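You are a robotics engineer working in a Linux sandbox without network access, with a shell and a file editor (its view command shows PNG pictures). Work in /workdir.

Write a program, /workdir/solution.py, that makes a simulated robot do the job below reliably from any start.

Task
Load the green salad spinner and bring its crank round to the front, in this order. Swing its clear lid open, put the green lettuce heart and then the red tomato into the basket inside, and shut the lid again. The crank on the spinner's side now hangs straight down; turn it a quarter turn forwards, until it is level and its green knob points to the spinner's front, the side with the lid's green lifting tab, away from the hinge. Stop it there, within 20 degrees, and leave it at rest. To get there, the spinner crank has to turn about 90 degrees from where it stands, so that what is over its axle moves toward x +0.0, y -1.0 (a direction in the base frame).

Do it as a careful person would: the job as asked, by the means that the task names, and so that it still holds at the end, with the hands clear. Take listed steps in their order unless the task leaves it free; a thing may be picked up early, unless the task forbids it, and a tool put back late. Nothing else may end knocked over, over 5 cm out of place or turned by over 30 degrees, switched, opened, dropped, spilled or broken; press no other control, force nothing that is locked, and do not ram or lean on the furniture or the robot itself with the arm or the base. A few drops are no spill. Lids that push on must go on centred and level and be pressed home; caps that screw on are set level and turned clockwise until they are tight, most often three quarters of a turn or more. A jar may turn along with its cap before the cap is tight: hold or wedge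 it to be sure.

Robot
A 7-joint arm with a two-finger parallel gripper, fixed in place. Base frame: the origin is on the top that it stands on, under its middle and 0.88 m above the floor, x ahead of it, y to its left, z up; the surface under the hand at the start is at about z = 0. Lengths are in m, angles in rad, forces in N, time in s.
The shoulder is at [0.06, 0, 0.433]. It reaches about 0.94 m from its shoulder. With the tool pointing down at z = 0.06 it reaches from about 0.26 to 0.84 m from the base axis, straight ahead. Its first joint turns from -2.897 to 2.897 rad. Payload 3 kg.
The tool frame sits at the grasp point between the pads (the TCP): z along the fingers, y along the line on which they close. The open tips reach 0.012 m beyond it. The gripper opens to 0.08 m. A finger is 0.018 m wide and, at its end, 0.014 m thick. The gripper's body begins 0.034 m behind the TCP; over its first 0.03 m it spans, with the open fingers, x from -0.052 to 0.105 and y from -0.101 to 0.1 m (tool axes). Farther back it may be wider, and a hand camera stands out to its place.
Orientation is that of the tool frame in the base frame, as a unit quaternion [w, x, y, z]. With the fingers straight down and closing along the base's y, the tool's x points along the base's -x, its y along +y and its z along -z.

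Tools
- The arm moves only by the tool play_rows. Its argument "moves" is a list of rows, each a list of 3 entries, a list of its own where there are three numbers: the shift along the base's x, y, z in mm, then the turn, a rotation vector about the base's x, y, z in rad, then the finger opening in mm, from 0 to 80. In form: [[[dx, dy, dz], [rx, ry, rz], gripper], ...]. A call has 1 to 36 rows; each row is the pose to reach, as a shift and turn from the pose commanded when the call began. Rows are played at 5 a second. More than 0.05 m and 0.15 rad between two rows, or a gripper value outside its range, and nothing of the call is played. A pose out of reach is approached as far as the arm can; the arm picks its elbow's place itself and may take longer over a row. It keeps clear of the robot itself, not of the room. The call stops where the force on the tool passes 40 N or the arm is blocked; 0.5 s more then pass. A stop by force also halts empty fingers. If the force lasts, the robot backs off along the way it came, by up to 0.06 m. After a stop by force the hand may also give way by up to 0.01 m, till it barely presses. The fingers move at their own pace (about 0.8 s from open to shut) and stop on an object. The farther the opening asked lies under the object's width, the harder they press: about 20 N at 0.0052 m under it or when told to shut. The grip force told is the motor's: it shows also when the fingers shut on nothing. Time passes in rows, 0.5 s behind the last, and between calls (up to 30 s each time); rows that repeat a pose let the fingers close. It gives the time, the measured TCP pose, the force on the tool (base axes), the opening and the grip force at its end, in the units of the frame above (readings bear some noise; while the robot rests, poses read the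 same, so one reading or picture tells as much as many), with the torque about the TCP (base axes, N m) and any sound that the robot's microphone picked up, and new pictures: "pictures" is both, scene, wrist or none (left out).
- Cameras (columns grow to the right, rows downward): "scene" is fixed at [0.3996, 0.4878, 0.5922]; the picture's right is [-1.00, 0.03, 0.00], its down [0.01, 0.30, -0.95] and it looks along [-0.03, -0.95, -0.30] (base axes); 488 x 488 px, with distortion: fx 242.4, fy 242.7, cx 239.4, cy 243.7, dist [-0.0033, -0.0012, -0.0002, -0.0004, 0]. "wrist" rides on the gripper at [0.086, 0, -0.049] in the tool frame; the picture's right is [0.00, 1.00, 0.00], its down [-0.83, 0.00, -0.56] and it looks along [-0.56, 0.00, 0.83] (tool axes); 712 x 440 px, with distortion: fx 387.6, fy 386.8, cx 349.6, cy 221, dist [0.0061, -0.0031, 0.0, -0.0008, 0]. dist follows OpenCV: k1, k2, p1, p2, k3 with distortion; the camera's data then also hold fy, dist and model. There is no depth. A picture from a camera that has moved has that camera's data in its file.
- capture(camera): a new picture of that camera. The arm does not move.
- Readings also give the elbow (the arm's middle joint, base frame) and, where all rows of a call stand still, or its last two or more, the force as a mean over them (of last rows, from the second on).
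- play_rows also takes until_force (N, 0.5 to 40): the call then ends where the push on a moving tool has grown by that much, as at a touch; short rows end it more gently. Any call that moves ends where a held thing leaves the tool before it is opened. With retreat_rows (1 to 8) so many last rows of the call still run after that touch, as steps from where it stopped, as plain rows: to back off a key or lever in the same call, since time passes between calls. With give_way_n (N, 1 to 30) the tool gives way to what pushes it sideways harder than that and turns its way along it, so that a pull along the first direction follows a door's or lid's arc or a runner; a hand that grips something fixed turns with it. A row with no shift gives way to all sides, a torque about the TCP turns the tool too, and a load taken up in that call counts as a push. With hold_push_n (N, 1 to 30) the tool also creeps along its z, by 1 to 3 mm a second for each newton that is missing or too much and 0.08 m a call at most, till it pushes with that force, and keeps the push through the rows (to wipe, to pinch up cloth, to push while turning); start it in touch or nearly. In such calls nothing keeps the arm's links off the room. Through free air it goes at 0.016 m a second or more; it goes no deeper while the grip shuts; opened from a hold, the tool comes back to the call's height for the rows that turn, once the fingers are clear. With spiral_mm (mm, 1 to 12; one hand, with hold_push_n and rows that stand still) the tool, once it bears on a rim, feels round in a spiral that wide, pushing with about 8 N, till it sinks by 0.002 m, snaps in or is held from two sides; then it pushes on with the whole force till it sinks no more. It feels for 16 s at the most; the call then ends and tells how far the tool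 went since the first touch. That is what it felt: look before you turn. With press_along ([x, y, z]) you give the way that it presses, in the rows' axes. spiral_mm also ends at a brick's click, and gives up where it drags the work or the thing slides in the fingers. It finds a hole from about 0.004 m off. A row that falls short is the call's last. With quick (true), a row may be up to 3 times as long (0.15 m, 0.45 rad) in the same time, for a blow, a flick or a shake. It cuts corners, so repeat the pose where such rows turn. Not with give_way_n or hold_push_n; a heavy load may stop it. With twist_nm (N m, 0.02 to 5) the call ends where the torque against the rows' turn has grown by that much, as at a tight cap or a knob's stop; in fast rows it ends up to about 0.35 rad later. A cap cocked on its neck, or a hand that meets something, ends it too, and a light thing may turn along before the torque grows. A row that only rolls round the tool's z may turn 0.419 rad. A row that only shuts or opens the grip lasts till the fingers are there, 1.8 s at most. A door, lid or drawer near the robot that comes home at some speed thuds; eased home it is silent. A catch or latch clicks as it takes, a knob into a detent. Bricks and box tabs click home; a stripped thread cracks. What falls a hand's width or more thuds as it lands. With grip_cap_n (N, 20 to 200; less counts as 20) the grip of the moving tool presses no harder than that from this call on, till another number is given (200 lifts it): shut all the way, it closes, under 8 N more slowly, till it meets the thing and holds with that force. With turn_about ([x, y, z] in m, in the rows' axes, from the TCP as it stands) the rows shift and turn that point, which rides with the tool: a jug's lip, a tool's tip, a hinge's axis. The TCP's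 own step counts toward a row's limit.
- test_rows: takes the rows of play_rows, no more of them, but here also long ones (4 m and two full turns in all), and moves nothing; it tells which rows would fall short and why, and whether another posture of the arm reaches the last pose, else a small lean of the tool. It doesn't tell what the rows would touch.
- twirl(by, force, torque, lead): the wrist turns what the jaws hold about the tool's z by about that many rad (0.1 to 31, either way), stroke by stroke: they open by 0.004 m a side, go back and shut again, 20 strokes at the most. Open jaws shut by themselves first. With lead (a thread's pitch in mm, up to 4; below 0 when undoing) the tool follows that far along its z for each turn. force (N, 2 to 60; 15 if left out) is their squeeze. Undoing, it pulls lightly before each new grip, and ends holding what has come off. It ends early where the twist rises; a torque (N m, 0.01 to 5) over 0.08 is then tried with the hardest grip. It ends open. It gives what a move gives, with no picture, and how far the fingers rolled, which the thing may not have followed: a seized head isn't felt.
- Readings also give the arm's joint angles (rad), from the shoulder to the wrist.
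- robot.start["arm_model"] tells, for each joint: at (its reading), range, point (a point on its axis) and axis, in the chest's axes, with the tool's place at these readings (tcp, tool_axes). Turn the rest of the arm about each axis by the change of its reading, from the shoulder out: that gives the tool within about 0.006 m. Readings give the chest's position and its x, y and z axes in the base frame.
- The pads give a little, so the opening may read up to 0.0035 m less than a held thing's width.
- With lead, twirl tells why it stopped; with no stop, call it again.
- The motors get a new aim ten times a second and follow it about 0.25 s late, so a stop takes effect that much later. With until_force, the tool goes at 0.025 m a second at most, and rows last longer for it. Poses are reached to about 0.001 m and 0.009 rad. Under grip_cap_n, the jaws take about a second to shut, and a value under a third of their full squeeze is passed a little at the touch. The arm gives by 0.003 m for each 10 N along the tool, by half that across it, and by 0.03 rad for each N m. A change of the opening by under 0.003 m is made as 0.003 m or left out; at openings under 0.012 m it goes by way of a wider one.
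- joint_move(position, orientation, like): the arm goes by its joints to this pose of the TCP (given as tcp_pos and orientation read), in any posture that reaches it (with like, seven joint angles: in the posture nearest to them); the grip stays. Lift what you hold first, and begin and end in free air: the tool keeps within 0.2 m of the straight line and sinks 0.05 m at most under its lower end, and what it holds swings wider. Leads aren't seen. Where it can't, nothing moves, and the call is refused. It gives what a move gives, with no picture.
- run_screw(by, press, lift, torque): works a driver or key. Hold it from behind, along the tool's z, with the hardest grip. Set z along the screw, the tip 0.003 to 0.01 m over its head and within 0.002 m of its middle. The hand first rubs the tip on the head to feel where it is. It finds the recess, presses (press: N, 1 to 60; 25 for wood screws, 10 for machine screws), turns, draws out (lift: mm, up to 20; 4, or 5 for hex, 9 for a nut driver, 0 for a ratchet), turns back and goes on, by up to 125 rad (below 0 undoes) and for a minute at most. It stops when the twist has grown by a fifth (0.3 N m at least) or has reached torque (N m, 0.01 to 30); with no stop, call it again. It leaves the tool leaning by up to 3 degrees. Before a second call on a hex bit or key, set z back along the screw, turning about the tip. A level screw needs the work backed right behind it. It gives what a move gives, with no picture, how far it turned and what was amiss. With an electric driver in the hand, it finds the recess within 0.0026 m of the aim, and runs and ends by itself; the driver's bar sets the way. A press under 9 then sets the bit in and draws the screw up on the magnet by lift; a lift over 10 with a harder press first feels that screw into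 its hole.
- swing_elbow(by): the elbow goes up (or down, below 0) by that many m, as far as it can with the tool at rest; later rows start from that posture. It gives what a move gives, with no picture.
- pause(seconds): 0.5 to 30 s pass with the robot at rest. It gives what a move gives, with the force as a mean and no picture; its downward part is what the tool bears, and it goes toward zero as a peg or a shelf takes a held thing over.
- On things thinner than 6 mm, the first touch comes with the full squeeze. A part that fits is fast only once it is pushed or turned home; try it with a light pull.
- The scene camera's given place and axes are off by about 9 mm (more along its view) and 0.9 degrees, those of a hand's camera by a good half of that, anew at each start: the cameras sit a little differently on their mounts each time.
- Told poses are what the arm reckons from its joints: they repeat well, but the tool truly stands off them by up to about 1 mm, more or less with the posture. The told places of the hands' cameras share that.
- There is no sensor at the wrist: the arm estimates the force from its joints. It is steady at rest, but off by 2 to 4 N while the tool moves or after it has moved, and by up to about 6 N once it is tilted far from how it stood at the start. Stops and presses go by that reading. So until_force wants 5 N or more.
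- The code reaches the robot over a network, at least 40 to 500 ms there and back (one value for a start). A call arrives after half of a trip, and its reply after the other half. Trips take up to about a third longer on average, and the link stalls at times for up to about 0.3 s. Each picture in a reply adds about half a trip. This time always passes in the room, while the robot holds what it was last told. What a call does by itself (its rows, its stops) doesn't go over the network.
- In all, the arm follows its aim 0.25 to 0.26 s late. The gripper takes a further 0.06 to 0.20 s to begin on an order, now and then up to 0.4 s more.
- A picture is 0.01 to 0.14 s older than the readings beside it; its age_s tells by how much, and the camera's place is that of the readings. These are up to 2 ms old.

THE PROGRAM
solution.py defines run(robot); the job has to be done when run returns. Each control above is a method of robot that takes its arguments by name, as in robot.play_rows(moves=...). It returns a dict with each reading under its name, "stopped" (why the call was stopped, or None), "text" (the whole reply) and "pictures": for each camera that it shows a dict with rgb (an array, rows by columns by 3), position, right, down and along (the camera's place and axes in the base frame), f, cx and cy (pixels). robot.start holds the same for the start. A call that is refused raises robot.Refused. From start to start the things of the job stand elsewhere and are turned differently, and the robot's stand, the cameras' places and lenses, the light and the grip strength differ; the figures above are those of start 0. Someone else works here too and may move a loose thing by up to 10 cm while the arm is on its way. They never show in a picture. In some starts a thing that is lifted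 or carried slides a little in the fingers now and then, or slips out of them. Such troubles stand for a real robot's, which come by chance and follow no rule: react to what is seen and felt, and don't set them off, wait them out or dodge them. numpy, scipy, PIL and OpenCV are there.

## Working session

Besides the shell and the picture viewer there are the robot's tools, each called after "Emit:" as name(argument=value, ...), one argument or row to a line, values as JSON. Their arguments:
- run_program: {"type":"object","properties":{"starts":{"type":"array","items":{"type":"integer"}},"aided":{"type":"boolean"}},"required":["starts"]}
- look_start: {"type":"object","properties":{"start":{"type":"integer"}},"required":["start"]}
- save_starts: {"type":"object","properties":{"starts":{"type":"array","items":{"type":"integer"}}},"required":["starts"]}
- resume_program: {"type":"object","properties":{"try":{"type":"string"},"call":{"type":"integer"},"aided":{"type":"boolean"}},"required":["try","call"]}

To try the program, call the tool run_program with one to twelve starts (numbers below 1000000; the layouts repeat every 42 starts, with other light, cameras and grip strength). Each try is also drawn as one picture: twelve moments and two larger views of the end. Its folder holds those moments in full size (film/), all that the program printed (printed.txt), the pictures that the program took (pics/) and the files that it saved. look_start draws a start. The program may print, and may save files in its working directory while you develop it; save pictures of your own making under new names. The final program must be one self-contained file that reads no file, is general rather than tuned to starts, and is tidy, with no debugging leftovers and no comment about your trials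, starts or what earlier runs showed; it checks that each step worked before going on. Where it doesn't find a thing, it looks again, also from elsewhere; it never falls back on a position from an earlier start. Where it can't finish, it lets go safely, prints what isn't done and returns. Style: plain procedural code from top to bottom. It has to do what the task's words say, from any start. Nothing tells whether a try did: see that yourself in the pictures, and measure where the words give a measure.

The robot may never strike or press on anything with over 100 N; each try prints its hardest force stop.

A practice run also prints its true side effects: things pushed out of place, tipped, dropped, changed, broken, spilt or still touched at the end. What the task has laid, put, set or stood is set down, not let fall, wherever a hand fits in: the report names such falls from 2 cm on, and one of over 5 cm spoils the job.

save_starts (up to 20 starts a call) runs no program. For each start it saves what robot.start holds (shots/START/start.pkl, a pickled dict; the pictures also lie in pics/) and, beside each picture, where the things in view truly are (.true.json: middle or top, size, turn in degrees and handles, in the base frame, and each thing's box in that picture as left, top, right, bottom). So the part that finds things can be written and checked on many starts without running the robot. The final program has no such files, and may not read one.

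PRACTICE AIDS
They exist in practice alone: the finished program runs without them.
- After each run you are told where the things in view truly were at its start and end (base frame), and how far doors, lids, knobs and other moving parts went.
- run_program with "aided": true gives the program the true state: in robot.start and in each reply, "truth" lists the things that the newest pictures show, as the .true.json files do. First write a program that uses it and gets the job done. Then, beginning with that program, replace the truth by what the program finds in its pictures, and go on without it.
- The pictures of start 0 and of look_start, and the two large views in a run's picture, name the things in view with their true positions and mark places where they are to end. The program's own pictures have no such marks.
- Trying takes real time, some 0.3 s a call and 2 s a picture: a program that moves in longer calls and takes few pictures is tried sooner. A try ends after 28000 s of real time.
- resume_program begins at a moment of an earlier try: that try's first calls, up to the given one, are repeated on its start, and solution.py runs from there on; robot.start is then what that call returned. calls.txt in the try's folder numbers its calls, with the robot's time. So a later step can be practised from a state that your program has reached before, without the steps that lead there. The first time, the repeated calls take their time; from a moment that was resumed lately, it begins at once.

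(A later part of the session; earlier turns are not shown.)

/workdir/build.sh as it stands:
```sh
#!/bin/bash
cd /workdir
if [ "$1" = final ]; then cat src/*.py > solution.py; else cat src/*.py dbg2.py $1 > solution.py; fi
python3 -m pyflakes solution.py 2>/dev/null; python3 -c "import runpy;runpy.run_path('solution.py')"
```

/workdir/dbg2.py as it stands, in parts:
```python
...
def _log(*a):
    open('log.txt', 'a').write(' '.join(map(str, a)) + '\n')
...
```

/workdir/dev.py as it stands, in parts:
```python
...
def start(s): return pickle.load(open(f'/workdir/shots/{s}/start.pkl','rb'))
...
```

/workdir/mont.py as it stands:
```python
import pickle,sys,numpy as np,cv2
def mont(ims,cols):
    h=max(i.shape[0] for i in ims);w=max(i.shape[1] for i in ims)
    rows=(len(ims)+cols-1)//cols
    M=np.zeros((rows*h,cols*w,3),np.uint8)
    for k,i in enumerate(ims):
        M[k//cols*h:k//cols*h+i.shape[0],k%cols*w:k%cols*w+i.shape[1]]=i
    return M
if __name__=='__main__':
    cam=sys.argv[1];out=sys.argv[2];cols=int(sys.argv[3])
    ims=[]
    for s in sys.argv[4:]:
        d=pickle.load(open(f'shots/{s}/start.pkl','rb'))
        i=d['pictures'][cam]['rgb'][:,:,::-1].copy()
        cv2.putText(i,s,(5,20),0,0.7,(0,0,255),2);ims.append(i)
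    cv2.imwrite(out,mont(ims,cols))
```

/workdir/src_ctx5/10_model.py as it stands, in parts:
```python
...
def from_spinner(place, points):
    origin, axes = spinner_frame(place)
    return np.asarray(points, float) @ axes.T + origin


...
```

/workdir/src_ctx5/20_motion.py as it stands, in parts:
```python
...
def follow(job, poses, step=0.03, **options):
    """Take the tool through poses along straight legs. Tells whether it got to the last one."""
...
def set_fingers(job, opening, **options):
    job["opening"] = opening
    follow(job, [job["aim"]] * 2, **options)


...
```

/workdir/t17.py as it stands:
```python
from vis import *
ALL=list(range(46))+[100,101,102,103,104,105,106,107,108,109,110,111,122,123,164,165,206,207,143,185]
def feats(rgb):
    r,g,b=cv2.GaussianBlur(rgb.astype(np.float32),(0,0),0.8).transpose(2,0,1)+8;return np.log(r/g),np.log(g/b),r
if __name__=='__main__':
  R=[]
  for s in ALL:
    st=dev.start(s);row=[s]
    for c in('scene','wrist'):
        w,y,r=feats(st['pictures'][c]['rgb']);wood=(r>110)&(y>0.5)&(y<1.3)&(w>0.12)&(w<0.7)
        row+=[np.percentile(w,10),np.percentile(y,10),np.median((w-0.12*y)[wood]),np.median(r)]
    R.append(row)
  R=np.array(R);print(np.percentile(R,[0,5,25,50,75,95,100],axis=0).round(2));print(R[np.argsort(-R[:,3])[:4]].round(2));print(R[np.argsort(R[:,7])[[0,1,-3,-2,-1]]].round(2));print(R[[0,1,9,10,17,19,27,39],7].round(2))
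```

```bash
cd /workdir
cat > odd.sh <<'E'
#!/bin/bash
for f in runs/$1_start*/log.txt; do echo "== $f"; grep -E "STOP|REFUSED|NO ROUTE|none of|False|None|Trace" $f | grep -v "put_in None\|rows 10 STOP\|rows 23 STOP stopped in row 2" | sed -E 's/ q \[[^]]*\]//; s/\{.*//; s/ true None.*//' | cut -c1-170; grep -B4 ">> pick" $f | grep -oE "gap [0-9.]+ [0-9.]+" | sed 's/gap 0.0//' | tr '\n' ';'; echo; done
E
chmod +x odd.sh; ./odd.sh 028
```

```text
== runs/028_start1022/log.txt
>> look_for ([0.183, -0.179, 0.024],0.207,dict) lettuce heart est None hd 0
>> find_item True lettuce heart est [0.183, -0.179, 0.024] hd 12
>> look_for ([0.183, -0.179, 0.024],0.225,dict) lettuce heart est [0.183, -0.179, 0.024] hd 12
>> look_for ([0.183, -0.179, 0.024],0.235,dict) lettuce heart est [0.183, -0.179, 0.024] hd 12
>> look_for ([0.183, -0.18, 0.024],0.196,dict) lettuce heart est [0.183, -0.179, 0.024] hd 12
>> pick True lettuce heart est [0.183, -0.179, 0.024] hd 12
>> in_basket True lettuce heart est [0.183, -0.179, 0.024] hd 12
>> look_for ([0.328, 0.007, 0.025],-0.102,dict) tomato est None hd 0
>> find_item True tomato est [0.328, 0.007, 0.025] hd -6
>> look_for ([0.327, 0.007, 0.025],-0.099,dict) tomato est [0.328, 0.007, 0.025] hd -6
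>> look_for ([0.327, 0.007, 0.025],-0.027,dict) tomato est [0.328, 0.007, 0.025] hd -6
>> look_for ([0.327, 0.007, 0.025],-0.028,dict) tomato est [0.328, 0.007, 0.025] hd -6
>> pick True tomato est [0.328, 0.007, 0.025] hd -6
>> in_basket True tomato est [0.328, 0.007, 0.025] hd -6
798 0.1;444 13.0;444 12.8;444 12.9;799 0.0;536 10.8;536 11.1;536 10.7;
== runs/028_start1025/log.txt
>> look_for ([0.183, 0.173, 0.016],1.275,dict) lettuce heart est None hd 0
>> look_for ([0.182, 0.181, 0.024],-1.366,dict) lettuce heart est None hd 0
>> find_item True lettuce heart est [0.182, 0.181, 0.024] hd -78
>> look_for ([0.182, 0.183, 0.024],-1.360,dict) lettuce heart est [0.182, 0.181, 0.024] hd -78
>> look_for ([0.182, 0.184, 0.024],-1.337,dict) lettuce heart est [0.182, 0.181, 0.024] hd -78
>> look_for ([0.182, 0.184, 0.024],-1.346,dict) lettuce heart est [0.182, 0.181, 0.024] hd -78
>> pick True lettuce heart est [0.182, 0.181, 0.024] hd -78
>> in_basket True lettuce heart est [0.182, 0.181, 0.024] hd -78
>> look_for None tomato est None hd 0
>> look_for ([0.008, 0.529, 0.025],-1.459,dict) tomato est None hd 0
>> look_for ([0.008, 0.529, 0.025],-1.501,dict) tomato est None hd 0
>> find_item True tomato est [0.008, 0.529, 0.025] hd -86
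>> look_for ([0.009, 0.53, 0.025],0.355,dict) tomato est [0.008, 0.529, 0.025] hd -86
>> look_for ([0.008, 0.53, 0.025],0.048,dict) tomato est [0.008, 0.529, 0.025] hd -86
>> look_for ([0.007, 0.53, 0.025],0.026,dict) tomato est [0.008, 0.529, 0.025] hd -86
>> pick True tomato est [0.008, 0.529, 0.025] hd -86
>> in_basket True tomato est [0.008, 0.529, 0.025] hd -86
798 0.1;395 18.1;395 18.3;395 17.4;801 0.1;542 15.0;542 15.5;542 15.2;
== runs/028_start1029/log.txt
>> look_for ([0.233, -0.179, 0.024],0.215,dict) lettuce heart est None hd 0
>> find_item True lettuce heart est [0.233, -0.179, 0.024] hd 12
>> look_for ([0.234, -0.179, 0.024],0.229,dict) lettuce heart est [0.233, -0.179, 0.024] hd 12
>> look_for ([0.234, -0.179, 0.024],0.236,dict) lettuce heart est [0.233, -0.179, 0.024] hd 12
>> look_for ([0.234, -0.18, 0.024],0.202,dict) lettuce heart est [0.233, -0.179, 0.024] hd 12
>> pick True lettuce heart est [0.233, -0.179, 0.024] hd 12
>> in_basket True lettuce heart est [0.233, -0.179, 0.024] hd 12
>> look_for ([0.629, -0.003, 0.025],0.180,dict) tomato est None hd 0
>> find_item True tomato est [0.629, -0.003, 0.025] hd 10
>> look_for ([0.63, -0.005, 0.025],0.293,dict) tomato est [0.629, -0.003, 0.025] hd 10
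>> look_for ([0.63, -0.005, 0.025],0.235,dict) tomato est [0.629, -0.003, 0.025] hd 10
>> look_for ([0.629, -0.006, 0.025],0.192,dict) tomato est [0.629, -0.003, 0.025] hd 10
>> pick True tomato est [0.629, -0.003, 0.025] hd 10
>> in_basket True tomato est [0.629, -0.003, 0.025] hd 10
797 0.1;44 15.5;44 15.1;44 15.3;801 0.0;532 13.2;532 13.2;532 13.4;
== runs/028_start1031/log.txt
>> look_for ([0.183, -0.18, 0.024],0.196,dict) lettuce heart est None hd 0
>> find_item True lettuce heart est [0.183, -0.18, 0.024] hd 11
>> look_for ([0.184, -0.18, 0.024],0.210,dict) lettuce heart est [0.183, -0.18, 0.024] hd 11
>> look_for ([0.184, -0.18, 0.024],0.231,dict) lettuce heart est [0.183, -0.18, 0.024] hd 11
>> look_for ([0.185, -0.18, 0.024],0.215,dict) lettuce heart est [0.183, -0.18, 0.024] hd 11
>> pick True lettuce heart est [0.183, -0.18, 0.024] hd 11
>> in_basket True lettuce heart est [0.183, -0.18, 0.024] hd 11
>> look_for ([0.497, -0.068, 0.025],-0.267,dict) tomato est None hd 0
>> find_item True tomato est [0.497, -0.068, 0.025] hd -15
>> look_for ([0.496, -0.068, 0.025],0.245,dict) tomato est [0.497, -0.068, 0.025] hd -15
>> look_for ([0.495, -0.069, 0.025],0.761,dict) tomato est [0.497, -0.068, 0.025] hd -15
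>> look_for ([0.495, -0.07, 0.025],0.863,dict) tomato est [0.497, -0.068, 0.025] hd -15
>> pick True tomato est [0.497, -0.068, 0.025] hd -15
>> in_basket True tomato est [0.497, -0.068, 0.025] hd -15
797 0.1;437 13.7;437 13.8;437 14.0;797 0.2;536 13.4;538 13.9;538 13.7;
== runs/028_start1034/log.txt
>> look_for ([0.132, -0.182, 0.024],0.205,dict) lettuce heart est None hd 0
>> find_item True lettuce heart est [0.132, -0.182, 0.024] hd 12
>> look_for ([0.133, -0.181, 0.024],0.229,dict) lettuce heart est [0.132, -0.182, 0.024] hd 12
>> look_for ([0.134, -0.182, 0.024],0.252,dict) lettuce heart est [0.132, -0.182, 0.024] hd 12
>> look_for ([0.134, -0.182, 0.024],0.240,dict) lettuce heart est [0.132, -0.182, 0.024] hd 12
>> pick True lettuce heart est [0.132, -0.182, 0.024] hd 12
>> in_basket True lettuce heart est [0.132, -0.182, 0.024] hd 12
>> look_for None tomato est None hd 0
>> look_for ([0.495, 0.003, 0.025],-1.206,dict) tomato est None hd 0
>> find_item True tomato est [0.495, 0.003, 0.025] hd -69
>> look_for ([0.496, 0.004, 0.025],-0.533,dict) tomato est [0.495, 0.003, 0.025] hd -69
>> look_for ([0.495, 0.005, 0.025],-0.258,dict) tomato est [0.495, 0.003, 0.025] hd -69
>> look_for ([0.495, 0.004, 0.025],-0.159,dict) tomato est [0.495, 0.003, 0.025] hd -69
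>> pick True tomato est [0.495, 0.003, 0.025] hd -69
>> in_basket True tomato est [0.495, 0.003, 0.025] hd -69
798 0.1;447 14.9;447 14.6;447 14.6;801 0.1;536 12.5;536 12.4;536 11.9;
== runs/028_start1036/log.txt
>> look_for ([0.231, -0.18, 0.024],0.216,dict) lettuce heart est None hd 0
>> find_item True lettuce heart est [0.231, -0.18, 0.024] hd 12
>> look_for ([0.232, -0.181, 0.024],0.229,dict) lettuce heart est [0.231, -0.18, 0.024] hd 12
>> look_for ([0.233, -0.181, 0.024],0.239,dict) lettuce heart est [0.231, -0.18, 0.024] hd 12
>> look_for ([0.233, -0.182, 0.024],0.202,dict) lettuce heart est [0.231, -0.18, 0.024] hd 12
>> pick True lettuce heart est [0.231, -0.18, 0.024] hd 12
>> in_basket True lettuce heart est [0.231, -0.18, 0.024] hd 12
>> look_for ([0.293, 0.086, 0.025],-1.280,dict) tomato est None hd 0
>> find_item True tomato est [0.293, 0.086, 0.025] hd -73
>> look_for ([0.293, 0.086, 0.025],-1.275,dict) tomato est [0.293, 0.086, 0.025] hd -73
>> look_for ([0.293, 0.087, 0.025],-1.169,dict) tomato est [0.293, 0.086, 0.025] hd -73
>> look_for ([0.294, 0.086, 0.025],-1.079,dict) tomato est [0.293, 0.086, 0.025] hd -73
>> pick True tomato est [0.293, 0.086, 0.025] hd -73
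>> in_basket True tomato est [0.293, 0.086, 0.025] hd -73
799 0.1;434 10.0;434 10.0;434 10.3;799 0.0;538 12.5;538 12.8;538 12.4;
== runs/028_start1037/log.txt
>> look_for ([0.133, -0.181, 0.024],0.226,dict) lettuce heart est None hd 0
>> find_item True lettuce heart est [0.133, -0.181, 0.024] hd 13
>> look_for ([0.134, -0.18, 0.024],0.237,dict) lettuce heart est [0.133, -0.181, 0.024] hd 13
>> look_for ([0.135, -0.18, 0.024],0.252,dict) lettuce heart est [0.133, -0.181, 0.024] hd 13
>> look_for ([0.135, -0.181, 0.024],0.237,dict) lettuce heart est [0.133, -0.181, 0.024] hd 13
>> pick True lettuce heart est [0.133, -0.181, 0.024] hd 13
>> in_basket True lettuce heart est [0.133, -0.181, 0.024] hd 13
>> look_for ([0.519, -0.038, 0.025],0.541,dict) tomato est None hd 0
>> find_item True tomato est [0.519, -0.038, 0.025] hd 31
>> look_for ([0.519, -0.037, 0.025],0.795,dict) tomato est [0.519, -0.038, 0.025] hd 31
>> look_for ([0.519, -0.038, 0.025],0.908,dict) tomato est [0.519, -0.038, 0.025] hd 31
>> look_for ([0.518, -0.038, 0.025],0.947,dict) tomato est [0.519, -0.038, 0.025] hd 31
>> pick True tomato est [0.519, -0.038, 0.025] hd 31
>> in_basket True tomato est [0.519, -0.038, 0.025] hd 31
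798 0.0;431 8.8;431 9.1;431 8.6;801 0.1;546 13.3;546 13.1;546 13.5;
== runs/028_start1047/log.txt
>> look_for ([0.224, -0.035, 0.024],0.963,dict) lettuce heart est None hd 0
>> find_item True lettuce heart est [0.224, -0.035, 0.024] hd 55
>> look_for ([0.223, -0.033, 0.024],1.008,dict) lettuce heart est [0.224, -0.035, 0.024] hd 55
>> look_for ([0.224, -0.033, 0.024],1.022,dict) lettuce heart est [0.224, -0.035, 0.024] hd 55
>> look_for ([0.223, -0.033, 0.024],0.989,dict) lettuce heart est [0.224, -0.035, 0.024] hd 55
>> pick True lettuce heart est [0.224, -0.035, 0.024] hd 55
>> in_basket True lettuce heart est [0.224, -0.035, 0.024] hd 55
>> look_for None tomato est None hd 0
>> look_for ([0.265, 0.252, 0.025],-0.921,dict) tomato est None hd 0
>> find_item True tomato est [0.265, 0.252, 0.025] hd -53
>> look_for ([0.266, 0.252, 0.025],-0.758,dict) tomato est [0.265, 0.252, 0.025] hd -53
>> look_for ([0.266, 0.252, 0.025],-0.227,dict) tomato est [0.265, 0.252, 0.025] hd -53
>> look_for ([0.267, 0.252, 0.025],0.063,dict) tomato est [0.265, 0.252, 0.025] hd -53
>> pick True tomato est [0.265, 0.252, 0.025] hd -53
>> in_basket True tomato est [0.265, 0.252, 0.025] hd -53
>> plan_route NO ROUTE cpu 1.9
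798 0.1;432 12.2;432 12.5;432 12.3;8 0.0;544 19.4;544 19.5;544 19.7;
```

```bash
cd /workdir; sed -i 's/grep -E "STOP|REFUSED|NO ROUTE|none of|False|None|Trace" $f/grep -E "STOP|REFUSED|NO ROUTE|none of|False|>> [a-z_]* None|Trace|INJECT" $f/' odd.sh
cat > inj.py <<'E'

# ---- development only: let go of each item once while it is carried
_D = {'n': 0, 'item': None}
_load, _put_in = load, put_in
def load(job, item):
    _D['n'] = 0; _D['item'] = item['name']
    return _load(job, item)
def put_in(job):
    if _D['n'] == 0:
        _D['n'] = 1
        rng = np.random.default_rng(int(job['robot'].start['pictures']['scene']['rgb'].sum()) + len(_D['item']))
        p, r = job['aim']; goal = from_spinner(job['place'], (0, 0, 0.26)); d = np.linalg.norm((goal - p)[:2])
        s = rng.uniform(0.1, max(0.2, 1 - 0.14 / d))
        follow(job, [(p + s * (goal - p), r)])
        o = job['opening']; set_fingers(job, 0.08); set_fingers(job, o)
        _log('INJECT drop', _D['item'], 'at', np.round(job['aim'][0], 3).tolist(), 's %.2f' % s)
        return
    return _put_in(job)
def shut_lid(job):
    return False
E
./build.sh inj.py && echo ok
```

```text
ok
```

Emit:
run_program(
  starts=[15,30,10,27,33],
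  aided=true,
)

```text
start 15: the program ran to its end; ended at 268 s after 151 calls; force stops 0; side effects: none; picture: runs/029_start15/film.png
truly, at the start (base frame, m): spinner lid middle [0.28, -0.477, 0.168], turned to -0.0 degrees (shut 0.0, open 100.0); lettuce heart middle [0.183, -0.18, 0.024], turned -175.0 degrees; spinner basket inside top [0.28, -0.48, 0.049], turned 90.0 degrees; tomato middle [0.329, 0.076, 0.024], turned -24.0 degrees; spinner crank middle [0.08, -0.48, 0.042], turned to 90.0 degrees (shut 0.0, open 360.0); pumpkin can middle [-0.007, -0.535, 0.735], turned -175.0 degrees; pumpkin can middle [0.109, -0.534, 0.735], turned -176.0 degrees; sprinkles jar middle [-0.197, -0.516, 0.73], turned -180.0 degrees; nutmeg jar middle [-0.282, -0.517, 0.73], turned -177.0 degrees; cocoa can middle [0.23, -0.535, 0.74], turned -179.0 degrees; cloves jar middle [-0.367, -0.518, 0.73], turned 175.0 degrees; baking powder can middle [0.339, -0.529, 0.725], turned 177.0 degrees
truly, at the end (base frame, m): spinner lid middle [0.275, -0.626, 0.292], turned to 96.8 degrees (shut 0.0, open 100.0); lettuce heart middle [0.29, -0.533, 0.062], turned 31.0 degrees; spinner basket inside top [0.278, -0.483, 0.049], turned 90.0 degrees; tomato middle [0.248, -0.46, 0.077], turned 141.0 degrees; spinner crank middle [0.078, -0.48, 0.042], turned to 89.7 degrees (shut 0.0, open 360.0); spinner basket middle [0.278, -0.483, 0.085], turned to 448.5 degrees (shut 0.0, open 360.0); citrus press lever middle [0.56, -0.508, 0.367], turned to -74.9 degrees (shut -75.0, open 6.0); salad spinner middle [0.252, -0.493, 0.085], turned 179.0 degrees; orange half middle [0.262, -0.252, 0.024], turned -177.0 degrees; orange half middle [0.425, -0.238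, 0.024], turned 180.0 degrees; lever citrus press middle [0.56, -0.475, 0.118], turned 180.0 degrees; orange half middle [0.345, -0.198, 0.024], turned 180.0 degrees; chopping board middle [0.3, -0.218, 0.004], turned 180.0 degrees; juice glass middle [0.58, -0.28, 0.043], turned 180.0 degrees; baking powder can middle [0.339, -0.529, 0.725], turned 177.0 degrees; juice glass middle [0.56, -0.185, 0.043], turned 180.0 degrees
truly, parts that move: spinner lid turns from 0 (shut) to 100 (open) degrees: -0 at the start, -0 to 96.8 on the way, 96.8 at the end; spinner crank turns from 0 (shut) to 360 (open) degrees: 90 at the start, 89.7 to 90 on the way, 89.7 at the end; citrus press lever turns from -75 (shut) to 6 (open) degrees: -74.9 at the start, -74.9 to -74.9 on the way, -74.9 at the end; spinner basket turns from 0 (shut) to 360 (open) degrees: 450 at the start, 448.5 to 450.2 on the way, 448.5 at the end; coffee mill drawer slides from 0 (shut) to 85 (open) mm: 0 at the start, 0 to 0 on the way, 0 at the end; baking bench third drawer slides from 0 (shut) to 360 (open) mm: 0 at the start, 0 to 0 on the way, 0 at the end; baking bench second drawer slides from 0 (shut) to 360 (open) mm: 0 at the start, 0 to 0 on the way, 0 at the end
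Not done: shut the lid, turn the crank to the front
calls [151, 38] cpu 44

start 30: the program ran to its end; ended at 279 s after 153 calls; force stops 0; side effects: none; picture: runs/029_start30/film.png
truly, at the start (base frame, m): spinner lid middle [0.23, -0.477, 0.168], turned to -0.0 degrees (shut 0.0, open 100.0); lettuce heart middle [0.133, -0.18, 0.024], turned -175.0 degrees; spinner basket inside top [0.23, -0.48, 0.049], turned 90.0 degrees; tomato middle [0.45, -0.067, 0.024], turned 132.0 degrees; spinner crank middle [0.03, -0.48, 0.042], turned to 90.0 degrees (shut 0.0, open 360.0); pumpkin can middle [0.059, -0.533, 0.735], turned -176.0 degrees; cocoa can middle [0.18, -0.535, 0.74], turned -179.0 degrees; pumpkin can middle [-0.057, -0.535, 0.735], turned -175.0 degrees; vanilla bottle middle [-0.163, -0.516, 0.735], turned 175.0 degrees; baking powder can middle [0.289, -0.529, 0.725], turned 177.0 degrees; sprinkles jar middle [-0.247, -0.516, 0.73], turned -180.0 degrees; waffle mix box middle [0.43, -0.52, 0.78], turned 179.0 degrees; nutmeg jar middle [-0.332, -0.517, 0.73], turned -177.0 degrees
truly, at the end (base frame, m): spinner lid middle [0.227, -0.625, 0.292], turned to 97.2 degrees (shut 0.0, open 100.0); lettuce heart middle [0.244, -0.52, 0.063], turned 167.0 degrees; spinner basket inside top [0.229, -0.481, 0.049], turned 95.0 degrees; tomato middle [0.206, -0.445, 0.073], turned 156.0 degrees; spinner crank middle [0.029, -0.479, 0.042], turned to 88.9 degrees (shut 0.0, open 360.0); spinner basket middle [0.229, -0.481, 0.085], turned to 444.7 degrees (shut 0.0, open 360.0); citrus press lever middle [0.51, -0.508, 0.367], turned to -74.9 degrees (shut -75.0, open 6.0); salad spinner middle [0.203, -0.49, 0.085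], turned 179.0 degrees; orange half middle [0.215, -0.238, 0.024], turned -180.0 degrees; orange half middle [0.375, -0.238, 0.024], turned 180.0 degrees; lever citrus press middle [0.51, -0.475, 0.118], turned 180.0 degrees; orange half middle [0.295, -0.198, 0.024], turned 180.0 degrees; chopping board middle [0.25, -0.218, 0.004], turned 180.0 degrees; juice glass middle [0.53, -0.28, 0.043], turned 180.0 degrees; baking powder can middle [0.289, -0.529, 0.725], turned 177.0 degrees; juice glass middle [0.51, -0.185, 0.043], turned 180.0 degrees
truly, parts that move: spinner lid turns from 0 (shut) to 100 (open) degrees: -0 at the start, -0 to 97.2 on the way, 97.2 at the end; spinner crank turns from 0 (shut) to 360 (open) degrees: 90 at the start, 88.9 to 90 on the way, 88.9 at the end; citrus press lever turns from -75 (shut) to 6 (open) degrees: -74.9 at the start, -74.9 to -74.9 on the way, -74.9 at the end; spinner basket turns from 0 (shut) to 360 (open) degrees: 450 at the start, 444.7 to 450.1 on the way, 444.7 at the end; coffee mill drawer slides from 0 (shut) to 85 (open) mm: 0 at the start, 0 to 0 on the way, 0 at the end; baking bench third drawer slides from 0 (shut) to 360 (open) mm: 0 at the start, 0 to 0 on the way, 0 at the end; baking bench second drawer slides from 0 (shut) to 360 (open) mm: 0 at the start, 0 to 0 on the way, 0 at the end; waffle iron dial turns from 0 (shut) to 60 (open) degrees: 0 at the start, 0 to 0 on the way, 0 at the end
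Not done: shut the lid, turn the crank to the front
calls [153, 39] cpu 41

start 10: the program ran to its end; ended at 269 s after 148 calls; force stops 0; side effects: none; picture: runs/029_start10/film.png
truly, at the start (base frame, m): spinner lid middle [0.477, -0.12, 0.168], turned to -0.0 degrees (shut 0.0, open 100.0); lettuce heart middle [0.18, -0.217, 0.024], turned -85.0 degrees; spinner basket inside top [0.48, -0.12, 0.049], turned 180.0 degrees; tomato middle [0.074, -0.227, 0.024], turned -52.0 degrees; spinner crank middle [0.48, -0.319, 0.042], turned to 90.0 degrees (shut 0.0, open 360.0); baking powder can middle [0.529, -0.061, 0.725], turned -93.0 degrees; cocoa can middle [0.535, -0.17, 0.74], turned -89.0 degrees; pumpkin can middle [0.533, -0.29, 0.735], turned -86.0 degrees; waffle mix box middle [0.52, 0.08, 0.78], turned -91.0 degrees; pumpkin can middle [0.535, -0.407, 0.735], turned -85.0 degrees; citrus press lever middle [0.508, 0.16, 0.367], turned to -74.9 degrees (shut -75.0, open 6.0)
truly, at the end (base frame, m): spinner lid middle [0.624, -0.12, 0.292], turned to 97.2 degrees (shut 0.0, open 100.0); lettuce heart middle [0.491, -0.168, 0.065], turned -17.0 degrees; spinner basket inside top [0.48, -0.12, 0.049], turned 179.0 degrees; tomato middle [0.503, -0.082, 0.073], turned 43.0 degrees; spinner crank middle [0.481, -0.32, 0.042], turned to 90.1 degrees (shut 0.0, open 360.0); spinner basket middle [0.48, -0.12, 0.085], turned to 450.7 degrees (shut 0.0, open 360.0); salad spinner middle [0.49, -0.146, 0.085], turned -90.0 degrees; citrus press lever middle [0.508, 0.16, 0.367], turned to -74.9 degrees (shut -75.0, open 6.0); orange half middle [0.238, -0.135, 0.024], turned -90.0 degrees; chopping board middle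 [0.218, -0.1, 0.004], turned -90.0 degrees; orange half middle [0.198, -0.055, 0.024], turned -90.0 degrees; orange half middle [0.238, 0.025, 0.024], turned -90.0 degrees; lever citrus press middle [0.475, 0.16, 0.118], turned -90.0 degrees; baking powder can middle [0.529, -0.061, 0.725], turned -93.0 degrees; cocoa can middle [0.535, -0.17, 0.74], turned -89.0 degrees; side plate middle [0.23, -0.4, 0.011], turned -90.0 degrees
truly, parts that move: spinner lid turns from 0 (shut) to 100 (open) degrees: -0 at the start, -0 to 97.2 on the way, 97.2 at the end; spinner crank turns from 0 (shut) to 360 (open) degrees: 90 at the start, 90 to 90.1 on the way, 90.1 at the end; citrus press lever turns from -75 (shut) to 6 (open) degrees: -74.9 at the start, -74.9 to -74.9 on the way, -74.9 at the end; spinner basket turns from 0 (shut) to 360 (open) degrees: 450 at the start, 450 to 450.7 on the way, 450.7 at the end; coffee mill drawer slides from 0 (shut) to 85 (open) mm: 0 at the start, 0 to 0 on the way, 0 at the end; coffee mill crank turns from 0 (shut) to 360 (open) degrees: 0.7 at the start, 0.7 to 0.7 on the way, 0.7 at the end
Not done: shut the lid, turn the crank to the front
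calls [148, 38] cpu 42

start 27: the program ran to its end; ended at 427 s after 206 calls; force stops 0; side effects: none; picture: runs/029_start27/film.png
truly, at the start (base frame, m): spinner lid middle [0.535, -0.14, 0.168], turned to -0.0 degrees (shut 0.0, open 100.0); lettuce heart middle [0.256, 0.002, 0.024], turned -130.0 degrees; spinner basket inside top [0.537, -0.141, 0.049], turned 135.0 degrees; tomato middle [0.184, 0.166, 0.024], turned -40.0 degrees; spinner crank middle [0.396, -0.282, 0.042], turned to 90.0 degrees (shut 0.0, open 360.0); baking powder can middle [0.614, -0.134, 0.725], turned -138.0 degrees; cocoa can middle [0.541, -0.216, 0.74], turned -134.0 degrees; waffle mix box middle [0.708, -0.028, 0.78], turned -136.0 degrees; citrus press lever middle [0.755, 0.037, 0.367], turned to -74.9 degrees (shut -75.0, open 6.0); pumpkin can middle [0.373, -0.383, 0.735], turned -130.0 degrees
truly, at the end (base frame, m): spinner lid middle [0.639, -0.246, 0.292], turned to 97.3 degrees (shut 0.0, open 100.0); lettuce heart middle [0.417, -0.033, 0.016], turned -149.0 degrees; tomato middle [0.184, 0.166, 0.024], turned -40.0 degrees; spinner crank middle [0.396, -0.284, 0.042], turned to 90.0 degrees (shut 0.0, open 360.0); orange half middle [0.36, 0.03, 0.024], turned -132.0 degrees; spinner basket middle [0.538, -0.144, 0.085], turned to 450.1 degrees (shut 0.0, open 360.0); chopping board middle [0.366, 0.058, 0.004], turned -135.0 degrees; orange half middle [0.384, 0.104, 0.024], turned -135.0 degrees; salad spinner middle [0.526, -0.169, 0.085], turned -135.0 degrees; orange half middle [0.469, 0.132, 0.024], turned -135.0 degrees; side plate middle [0.163, -0.163, 0.011], turned -135.0 degrees; juice glass middle [0.527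, 0.265, 0.043], turned -135.0 degrees; juice glass middle [0.608, 0.212, 0.043], turned -135.0 degrees; lever citrus press middle [0.732, 0.06, 0.118], turned -135.0 degrees; citrus press lever middle [0.755, 0.037, 0.367], turned to -74.9 degrees (shut -75.0, open 6.0); bean cup middle [0.064, -0.29, 0.03], turned -135.0 degrees
truly, parts that move: spinner lid turns from 0 (shut) to 100 (open) degrees: -0 at the start, -0 to 97.3 on the way, 97.3 at the end; spinner crank turns from 0 (shut) to 360 (open) degrees: 90 at the start, 90 to 90 on the way, 90 at the end; citrus press lever turns from -75 (shut) to 6 (open) degrees: -74.9 at the start, -74.9 to -74.9 on the way, -74.9 at the end; spinner basket turns from 0 (shut) to 360 (open) degrees: 450 at the start, 450 to 450.1 on the way, 450.1 at the end; coffee mill drawer slides from 0 (shut) to 85 (open) mm: 0 at the start, 0 to 0 on the way, 0 at the end
Not done: put the lettuce heart in, put the tomato in, shut the lid, turn the crank to the front
calls [206, 53] cpu 74

start 33: the program ran to its end; ended at 248 s after 130 calls; force stops 0; side effects: none; picture: runs/029_start33/film.png
truly, at the start (base frame, m): spinner lid middle [0.33, -0.477, 0.168], turned to -0.0 degrees (shut 0.0, open 100.0); lettuce heart middle [0.233, -0.18, 0.024], turned -175.0 degrees; spinner basket inside top [0.33, -0.48, 0.049], turned 90.0 degrees; tomato middle [0.48, -0.087, 0.024], turned -39.0 degrees; spinner crank middle [0.13, -0.48, 0.042], turned to 90.0 degrees (shut 0.0, open 360.0); pumpkin can middle [0.043, -0.535, 0.735], turned -175.0 degrees; pumpkin can middle [0.159, -0.534, 0.735], turned -176.0 degrees; sprinkles jar middle [-0.147, -0.516, 0.73], turned -180.0 degrees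; cocoa can middle [0.28, -0.535, 0.74], turned -179.0 degrees; nutmeg jar middle [-0.232, -0.517, 0.73], turned -177.0 degrees; baking powder can middle [0.389, -0.529, 0.725], turned 177.0 degrees; cloves jar middle [-0.317, -0.518, 0.73], turned 175.0 degrees
truly, at the end (base frame, m): spinner lid middle [0.33, -0.623, 0.292], turned to 97.0 degrees (shut 0.0, open 100.0); lettuce heart middle [0.283, -0.344, 0.013], turned -120.0 degrees; spinner basket inside top [0.33, -0.48, 0.049], turned 90.0 degrees; tomato middle [0.48, -0.087, 0.024], turned -39.0 degrees; spinner crank middle [0.131, -0.48, 0.042], turned to 90.0 degrees (shut 0.0, open 360.0); spinner basket middle [0.33, -0.48, 0.085], turned to 449.9 degrees (shut 0.0, open 360.0); citrus press lever middle [0.61, -0.508, 0.367], turned to -74.9 degrees (shut -75.0, open 6.0); salad spinner middle [0.304, -0.49, 0.085], turned 180.0 degrees; orange half middle [0.316, -0.237, 0.024], turned -179.0 degrees; lever citrus press middle [0.61, -0.475, 0.118], turned 180.0 degrees; orange half middle [0.475, -0.238, 0.024], turned 180.0 degrees; chopping board middle [0.35, -0.218, 0.004], turned 180.0 degrees; orange half middle [0.395, -0.198, 0.024], turned 180.0 degrees; baking powder can middle [0.389, -0.529, 0.725], turned 177.0 degrees; juice glass middle [0.63, -0.28, 0.043], turned 180.0 degrees; cocoa can middle [0.28, -0.535, 0.74], turned -179.0 degrees
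truly, parts that move: spinner lid turns from 0 (shut) to 100 (open) degrees: -0 at the start, -0 to 97 on the way, 97 at the end; spinner crank turns from 0 (shut) to 360 (open) degrees: 90 at the start, 90 to 90 on the way, 90 at the end; citrus press lever turns from -75 (shut) to 6 (open) degrees: -74.9 at the start, -74.9 to -74.9 on the way, -74.9 at the end; spinner basket turns from 0 (shut) to 360 (open) degrees: 450 at the start, 449.9 to 450 on the way, 449.9 at the end; baking bench third drawer slides from 0 (shut) to 360 (open) mm: 0 at the start, 0 to 0 on the way, 0 at the end; baking bench second drawer slides from 0 (shut) to 360 (open) mm: 0 at the start, 0 to 0 on the way, 0 at the end; coffee mill drawer slides from 0 (shut) to 85 (open) mm: 0 at the start, 0 to 0 on the way, 0 at the end; waffle iron dial turns from 0 (shut) to 60 (open) degrees: 0 at the start, 0 to 0 on the way, 0 at the end
Not done: put the lettuce heart in, put the tomato in, shut the lid, turn the crank to the front
calls [130, 36] cpu 44
```

```bash
cd /workdir; for s in 27 33; do echo "=== $s"; sed -n '/INJECT/,$p' runs/029_start$s/log.txt | grep -E "^>>|INJECT|STOP|gap 0.0[2-5]" | grep -vE "plan_route [12]|best_option cost" | sed -E 's/ q \[[^]]*\]//; s/ cpu.*//; s/lettuce heart/L/; s/\{.*//' | cut -c1-150 | head -${N:-32}; done
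```

```text
=== 27
INJECT drop L at [0.388, -0.03, 0.236] s 0.40
>> in_basket False L est [0.256, 0.001, 0.024] hd 57 true [0.405, -0.04, 0.018] yaw -141.0 tilt 12
>> look_for ([0.4, -0.042, 0.024],0.840,dict) L est [0.256, 0.001, 0.024] hd 57 true [0.405, -0.04, 0.018] yaw -141.0 tilt 12
>> look_for ([0.403, -0.042, 0.016],0.852,dict) L est [0.256, 0.001, 0.024] hd 57 true [0.405, -0.04, 0.018] yaw -141.0 tilt 12
>> find_item True L est [0.403, -0.042, 0.016] hd 49 true [0.405, -0.04, 0.018] yaw -141.0 tilt 12
>> look_for ([0.403, -0.042, 0.016],0.849,dict) L est [0.403, -0.042, 0.016] hd 49 true [0.405, -0.04, 0.018] yaw -141.0 tilt 12
>> look_for ([0.403, -0.043, 0.016],0.854,dict) L est [0.403, -0.042, 0.016] hd 49 true [0.405, -0.04, 0.018] yaw -141.0 tilt 12
>> look_for ([0.403, -0.043, 0.016],0.868,dict) L est [0.403, -0.042, 0.016] hd 49 true [0.405, -0.04, 0.018] yaw -141.0 tilt 12
#84 play_ t 178.4 p [0.3721, -0.0579, 0.0412] F [0.1, -0.5, 1.1] gap 0.0794 0.1 rows 18 STOP stopped in row 12: the force on the tool changed by as mu
>> pick False L est [0.403, -0.042, 0.016] hd 49 true [0.405, -0.04, 0.018] yaw -141.0 tilt 12
>> look_for ([0.403, -0.041, 0.016],0.848,dict) L est [0.403, -0.042, 0.016] hd 49 true [0.405, -0.04, 0.018] yaw -141.0 tilt 12
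>> find_item True L est [0.403, -0.041, 0.016] hd 49 true [0.405, -0.04, 0.018] yaw -141.0 tilt 12
>> look_for ([0.403, -0.043, 0.016],0.844,dict) L est [0.403, -0.041, 0.016] hd 49 true [0.405, -0.04, 0.018] yaw -141.0 tilt 12
>> look_for ([0.402, -0.044, 0.016],0.833,dict) L est [0.403, -0.041, 0.016] hd 49 true [0.405, -0.04, 0.018] yaw -141.0 tilt 12
>> look_for ([0.402, -0.045, 0.016],0.847,dict) L est [0.403, -0.041, 0.016] hd 49 true [0.405, -0.04, 0.018] yaw -141.0 tilt 12
#106 play_ t 226.3 p [0.3793, -0.0577, 0.025] F [1.4, 0.2, 0.7] gap 0.0353 0.1 rows 2  
#107 play_ t 227.6 p [0.3792, -0.0577, 0.025] F [1.3, 0.1, 0.6] gap 0.0324 0.1 rows 2  
#108 play_ t 228.9 p [0.3792, -0.0578, 0.0249] F [1.4, 0.0, 0.7] gap 0.0283 0.7 rows 2  
#109 play_ t 230.1 p [0.3792, -0.0578, 0.0249] F [1.4, 0.0, 0.7] gap 0.0254 0.3 rows 2  
>> pick False L est [0.403, -0.041, 0.016] hd 49 true [0.417, -0.033, 0.016] yaw -149.0 tilt 7
>> look_for ([0.417, -0.035, 0.016],0.646,dict) L est [0.403, -0.041, 0.016] hd 49 true [0.417, -0.033, 0.016] yaw -149.0 tilt 7
>> find_item True L est [0.417, -0.035, 0.016] hd 37 true [0.417, -0.033, 0.016] yaw -149.0 tilt 7
>> look_for ([0.416, -0.035, 0.016],0.641,dict) L est [0.417, -0.035, 0.016] hd 37 true [0.417, -0.033, 0.016] yaw -149.0 tilt 7
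>> look_for ([0.417, -0.036, 0.016],0.661,dict) L est [0.417, -0.035, 0.016] hd 37 true [0.417, -0.033, 0.016] yaw -149.0 tilt 7
>> look_for ([0.417, -0.036, 0.016],0.686,dict) L est [0.417, -0.035, 0.016] hd 37 true [0.417, -0.033, 0.016] yaw -149.0 tilt 7
#128 play_ t 269.5 p [0.382, -0.0437, 0.0483] F [0.8, 0.3, 0.1] gap 0.0797 0.1 rows 18 STOP stopped in row 11: the force on the tool changed by as muc
>> pick False L est [0.417, -0.035, 0.016] hd 37 true [0.417, -0.033, 0.016] yaw -149.0 tilt 7
>> look_for ([0.417, -0.034, 0.016],0.645,dict) L est [0.417, -0.035, 0.016] hd 37 true [0.417, -0.033, 0.016] yaw -149.0 tilt 7
>> find_item True L est [0.417, -0.034, 0.016] hd 37 true [0.417, -0.033, 0.016] yaw -149.0 tilt 7
>> look_for ([0.418, -0.035, 0.016],0.652,dict) L est [0.417, -0.034, 0.016] hd 37 true [0.417, -0.033, 0.016] yaw -149.0 tilt 7
>> look_for ([0.419, -0.035, 0.016],0.668,dict) L est [0.417, -0.034, 0.016] hd 37 true [0.417, -0.033, 0.016] yaw -149.0 tilt 7
>> look_for ([0.419, -0.034, 0.016],0.687,dict) L est [0.417, -0.034, 0.016] hd 37 true [0.417, -0.033, 0.016] yaw -149.0 tilt 7
=== 33
INJECT drop L at [0.303, -0.281, 0.234] s 0.36
>> in_basket False L est [0.232, -0.18, 0.024] hd 12 true [0.283, -0.344, 0.013] yaw -120.0 tilt 140
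>> look_for None L est [0.232, -0.18, 0.024] hd 12 true [0.283, -0.344, 0.013] yaw -120.0 tilt 140
>> look_for None L est [0.232, -0.18, 0.024] hd 12 true [0.283, -0.344, 0.013] yaw -120.0 tilt 140
>> look_for None L est [0.232, -0.18, 0.024] hd 12 true [0.283, -0.344, 0.013] yaw -120.0 tilt 140
>> look_for None L est [0.232, -0.18, 0.024] hd 12 true [0.283, -0.344, 0.013] yaw -120.0 tilt 140
>> look_for None L est [0.232, -0.18, 0.024] hd 12 true [0.283, -0.344, 0.013] yaw -120.0 tilt 140
>> look_for None L est [0.232, -0.18, 0.024] hd 12 true [0.283, -0.344, 0.013] yaw -120.0 tilt 140
>> look_for None L est [0.232, -0.18, 0.024] hd 12 true [0.283, -0.344, 0.013] yaw -120.0 tilt 140
>> look_for None L est [0.232, -0.18, 0.024] hd 12 true [0.283, -0.344, 0.013] yaw -120.0 tilt 140
>> plan_route NO ROUTE
>> look_for None L est [0.232, -0.18, 0.024] hd 12 true [0.283, -0.344, 0.013] yaw -120.0 tilt 140
>> look_for None L est [0.232, -0.18, 0.024] hd 12 true [0.283, -0.344, 0.013] yaw -120.0 tilt 140
>> look_for None L est [0.232, -0.18, 0.024] hd 12 true [0.283, -0.344, 0.013] yaw -120.0 tilt 140
>> look_for None L est [0.232, -0.18, 0.024] hd 12 true [0.283, -0.344, 0.013] yaw -120.0 tilt 140
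>> look_for None L est [0.232, -0.18, 0.024] hd 12 true [0.283, -0.344, 0.013] yaw -120.0 tilt 140
>> look_for None L est [0.232, -0.18, 0.024] hd 12 true [0.283, -0.344, 0.013] yaw -120.0 tilt 140
>> look_for None L est [0.232, -0.18, 0.024] hd 12 true [0.283, -0.344, 0.013] yaw -120.0 tilt 140
>> look_for None L est [0.232, -0.18, 0.024] hd 12 true [0.283, -0.344, 0.013] yaw -120.0 tilt 140
>> find_item False L est [0.232, -0.18, 0.024] hd 12 true [0.283, -0.344, 0.013] yaw -120.0 tilt 140
>> in_basket False L est [0.232, -0.18, 0.024] hd 12 true [0.283, -0.344, 0.013] yaw -120.0 tilt 140
>> load_lettuce False est [0.3315, -0.481, -0.0029] lid 96.8 crank 0.0 ERR 1.5 -1.0 yaw -0.2 lid -0.2 crank 0.0
```

```bash
cd /workdir; cat shotsheet.py | head -20; for s in 27 33; do sed -n '/INJECT/,$p' runs/029_start$s/log.txt | grep capture | head -9 | awk '{printf "%s:%s ",$3,$5}'; echo; done
```

```text
import sys,pickle,glob,cv2,numpy as np
from mont import mont
run=sys.argv[1];out=sys.argv[2];cols=int(sys.argv[3]);sc=float(sys.argv[4]);ims=[]
for k in sys.argv[5:]:
    f=glob.glob('runs/%s/shot_%02d_*.pkl'%(run,int(k)))[0];d=pickle.load(open(f,'rb'))
    i=cv2.resize(d['pic']['rgb'][:,:,::-1],None,fx=sc,fy=sc,interpolation=cv2.INTER_AREA);cv2.putText(i,f.split('/')[-1][5:-4],(4,14),0,0.5,(0,0,255),1);ims.append(i)
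cv2.imwrite(out,mont(ims,cols))
wrist:16 wrist:17 scene:18 wrist:19 wrist:20 wrist:21 wrist:22 wrist:23 scene:24 
wrist:16 wrist:17 scene:18 wrist:19 wrist:20 wrist:21 wrist:22 wrist:23 wrist:24 
```

```bash
cd /workdir; python3 shotsheet.py 029_start27 my/a.png 3 0.55 19 20 23; python3 shotsheet.py 029_start33 my/b.png 3 0.55 16 19 20; python3 -c "
import cv2,numpy as np
a=cv2.imread('my/a.png');b=cv2.imread('my/b.png');cv2.imwrite('my/a.png',np.vstack([a,b]))"
```

```text
(no output)
```

View /workdir/my/a.png

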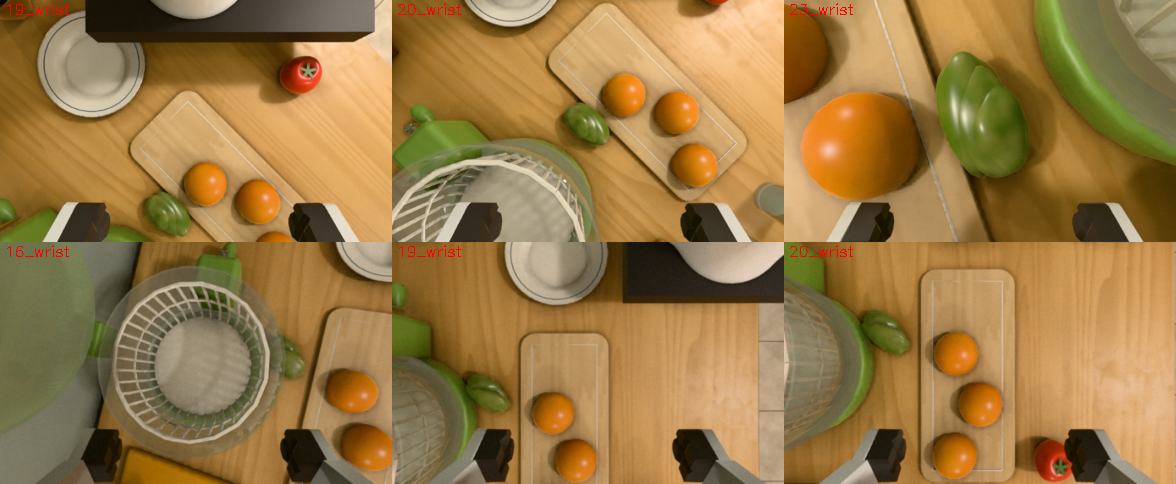

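```bash
cd /workdir; cat vis.py; cat t18.py | head -30; cat mock.py | head -50
```

```text
from offl import *
from mont import mont
import pickle,sys
exec(open('/workdir/src/30_seeing.py').read())
np.set_printoptions(precision=3)
def shots(run,tags=None):
    out=[]
    for f in sorted(glob.glob('/workdir/runs/%s/shot_*.pkl'%run)):
        d=pickle.load(open(f,'rb'))
        if tags and d['tag'] not in tags:continue
        T=d['truth'];L=T['spinner lid'];a=np.array(L['axis']);yaw=np.arctan2(a[1],a[0]);o=np.array(L['pivot'])+turn(UP,yaw)@[0,0.125,0]
        d['state']=np.array([o[0],o[1],yaw,np.radians(L['now']),np.radians(T.get('spinner crank',{'now':90})['now']-90)]);d['p']=develop(d['pic']);d['name']=f.split('shot_')[1][:-4];out.append(d)
    return out
def crop(p,x,k,size=260,reach=0.002):
    p=corrected(p,x[5:]);px=project(p,green_parts(x)[k]);c=(px.min(0)+px.max(0))/2;z=min(8,0.72*size/np.ptp(px,axis=0).max())
    M=np.float32([[z,0,size/2-z*c[0]],[0,z,size/2-z*c[1]]]);im=cv2.warpAffine(p['rgb'][:,:,::-1],M,(size,size),flags=cv2.INTER_CUBIC)
    h=cv2.convexHull(np.float32(px@M[:,:2].T+M[:,2]));cv2.polylines(im,[np.int32(h*16)],True,(255,0,255),1,cv2.LINE_AA,4)
    for s in find_edges(p,x,reach).get(k,[[]]*3)[2]:cv2.circle(im,tuple(np.int32((M[:,:2]@s+M[:,2])*16).tolist()),20,(255,255,0),-1,cv2.LINE_AA,4)
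    return im
def err(x,t):
    e=x[:5]-t[:5];e[2]=(e[2]+np.pi)%(2*np.pi)-np.pi;return '%5.1f %5.1f yaw %5.2f lid %5.2f crank %5.1f'%(e[0]*1000,e[1]*1000,*np.degrees(e[2:]))
CAL=np.array([0.02,0.02,0.1,0.001,0.05,0.005,0.005,0.005,0.01,0.01,0.01])
LET={'name':'lettuce heart','length':0.081,'width':0.05};TOM={'name':'tomato','length':0.06,'width':0.06}
from t17 import *
places = lattice(np.arange(-0.9, 0.9, 0.025), np.arange(-0.9, 0.9, 0.025), np.radians(np.arange(0, 360, 15)))
distance = np.linalg.norm(places[:, :2], axis=1)
facing = places[:, 0] * np.sin(places[:, 2]) > places[:, 1] * np.cos(places[:, 2])
places = places[facing & (distance > 0.3) & (distance < 0.9)]
for w0,y0 in eval(sys.argv[1]):
  R=[]
  for s in ALL:
    j=mkjob(s);pic=dev.start(s)['pictures']['scene'];p=develop(pic);w,y,_=feats(p['rgb'])
    if w0 is not None:w=w-np.percentile(w,10)+w0;y=y-np.percentile(y,10)+y0
    p['green']=np.minimum(0.2*y-w-0.13,0.35*(y-0.2)).astype(np.float32)
    pl,sc=search_spinner(p,places,0,0);far=(np.linalg.norm(places[:,:2]-j['place'][:2],axis=1)>0.15)|(abs((places[:,2]-j['place'][2]+np.pi)%(2*np.pi)-np.pi)>0.7)
    R.append((s,sc,search_spinner(p,places[far],0,0)[1],1000*np.linalg.norm(pl[:2]-j['place'][:2]),np.degrees(abs((pl[2]-j['place'][2]+np.pi)%(2*np.pi)-np.pi))))
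  R=np.array(R);print(w0,y0,'lowest margins',[(int(r[0]),float(round(r[1]-r[2],1))) for r in R[np.argsort(R[:,1]-R[:,2])[:6]]],'median',np.median(R[:,1]-R[:,2]).round(1),'min true',np.sort(R[:,1])[:2].round(1),'max err',R[:,3:].max(0).round(0),flush=True)
"""kinematic mock for planning checks: python mock.py solutionfile starts..."""
import sys,os,copy,time,runpy,numpy as np,dev
from scipy.spatial.transform import Rotation
def make(S,s):
    st=dev.start(s);T=copy.deepcopy(dev.truth(s));arm=S['read_arm'](st);o,F=dev.sframe(s);place=np.array([o[0],o[1],np.arctan2(F[1,0],F[0,0])])
    T['spinner lid']['axis']=F[:,0].tolist()
    T.setdefault('spinner crank',{'name':'spinner crank','now':90.0})
    T.setdefault('lettuce heart',{'name':'lettuce heart','centre':(o+F@[-0.097,0.3,0.024]).tolist(),'yaw':np.degrees(place[2])+5})
    class R:
        class Refused(Exception):pass
        start=dict(st,truth=list(T.values()));q=np.array(st['joint angles']);gap=0.08;held=None;t=0;short=0;way=0
        def pose(s):
            p,r,_,_=S['forward'](arm,s.q[None]);return p[0],r[0]
        def rep(s,stop=None):
            p,r=s.pose();x,y,z,w=Rotation.from_matrix(r).as_quat()
            if s.held=='lid':
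                l=S['to_spinner'](place,p)-S['HINGE'];T['spinner lid']['now']=max(0,np.degrees(np.arctan2(l[2],l[1])))
            elif s.held=='crank':
                l=S['to_spinner'](place,p-[0,0,0.004])-S['AXLE'];T['spinner crank']['now']=90+np.degrees(np.arctan2(l[1],-l[2]))
            elif s.held:T[s.held]['centre']=p.tolist()
            return {'stopped':stop,'text':'','time':round(s.t,1),'tcp_pos':p.round(4).tolist(),'orientation':[w,x,y,z],'wrist_force':[0,0,0],'finger_gap':s.gap,'finger_force':9*bool(s.held),'joint angles':s.q.tolist(),'truth':list(T.values()),'pictures':{'wrist':None,'scene':None}}
        def capture(s,camera):return s.rep()
        def play_rows(s,moves,**k):
            p0,r0=s.pose()
            for d,w,g in moves:
                q,e=S['settle'](arm,s.q[None],(p0+np.array(d)/1000,Rotation.from_rotvec(w).as_matrix()@r0),6);s.q=q[0];s.t+=0.2
                if e[0]>0.003:s.short+=1;break
                if s.held and g/1000>s.gap:s.held=None
                if not s.held:
                    p=s.pose()[0];s.gap=g/1000
                    for n,c,w in(('lid',S['from_spinner'](place,S['on_lid'](S['TAB_GRIP'],np.radians(T['spinner lid']['now']))),0.06),('crank',S['from_spinner'](place,S['knob_at'](np.radians(T['spinner crank']['now']-90))),0.024),('tomato',T['tomato']['centre'],0.06),('lettuce heart',T['lettuce heart']['centre'],0.05)):
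                        if np.linalg.norm(p-c)<0.025 and g/1000<w:s.held=n;s.gap=w
            s.t+=0.6;return s.rep()
        def joint_move(s,position,orientation,like):
            w,x,y,z=orientation;s.way+=np.abs(np.array(like)-s.q).max();q,e=S['settle'](arm,np.array([like]),(np.array(position),Rotation.from_quat([x,y,z,w]).as_matrix()),6);s.q=q[0];s.t+=1.8;return s.rep()
    return R()
if __name__=='__main__':
    S=runpy.run_path(sys.argv[1])
    for s in map(int,sys.argv[2:]):
        d=f'/tmp/mock/{s}';os.makedirs(d,exist_ok=True);os.chdir(d);open('log.txt','w');r=make(S,s);t=time.time();S['run'](r)
        L=[l.strip() for l in open('log.txt') if l.split()[0] in('OPEN','PUT','PICK','SHUT','TURN','view')]
        print(s,'cpu %.0f sim %.0f way %.1f short %d'%(time.time()-t,r.t,r.way,r.short),[l for l in L if l!='view True'],flush=True)
```

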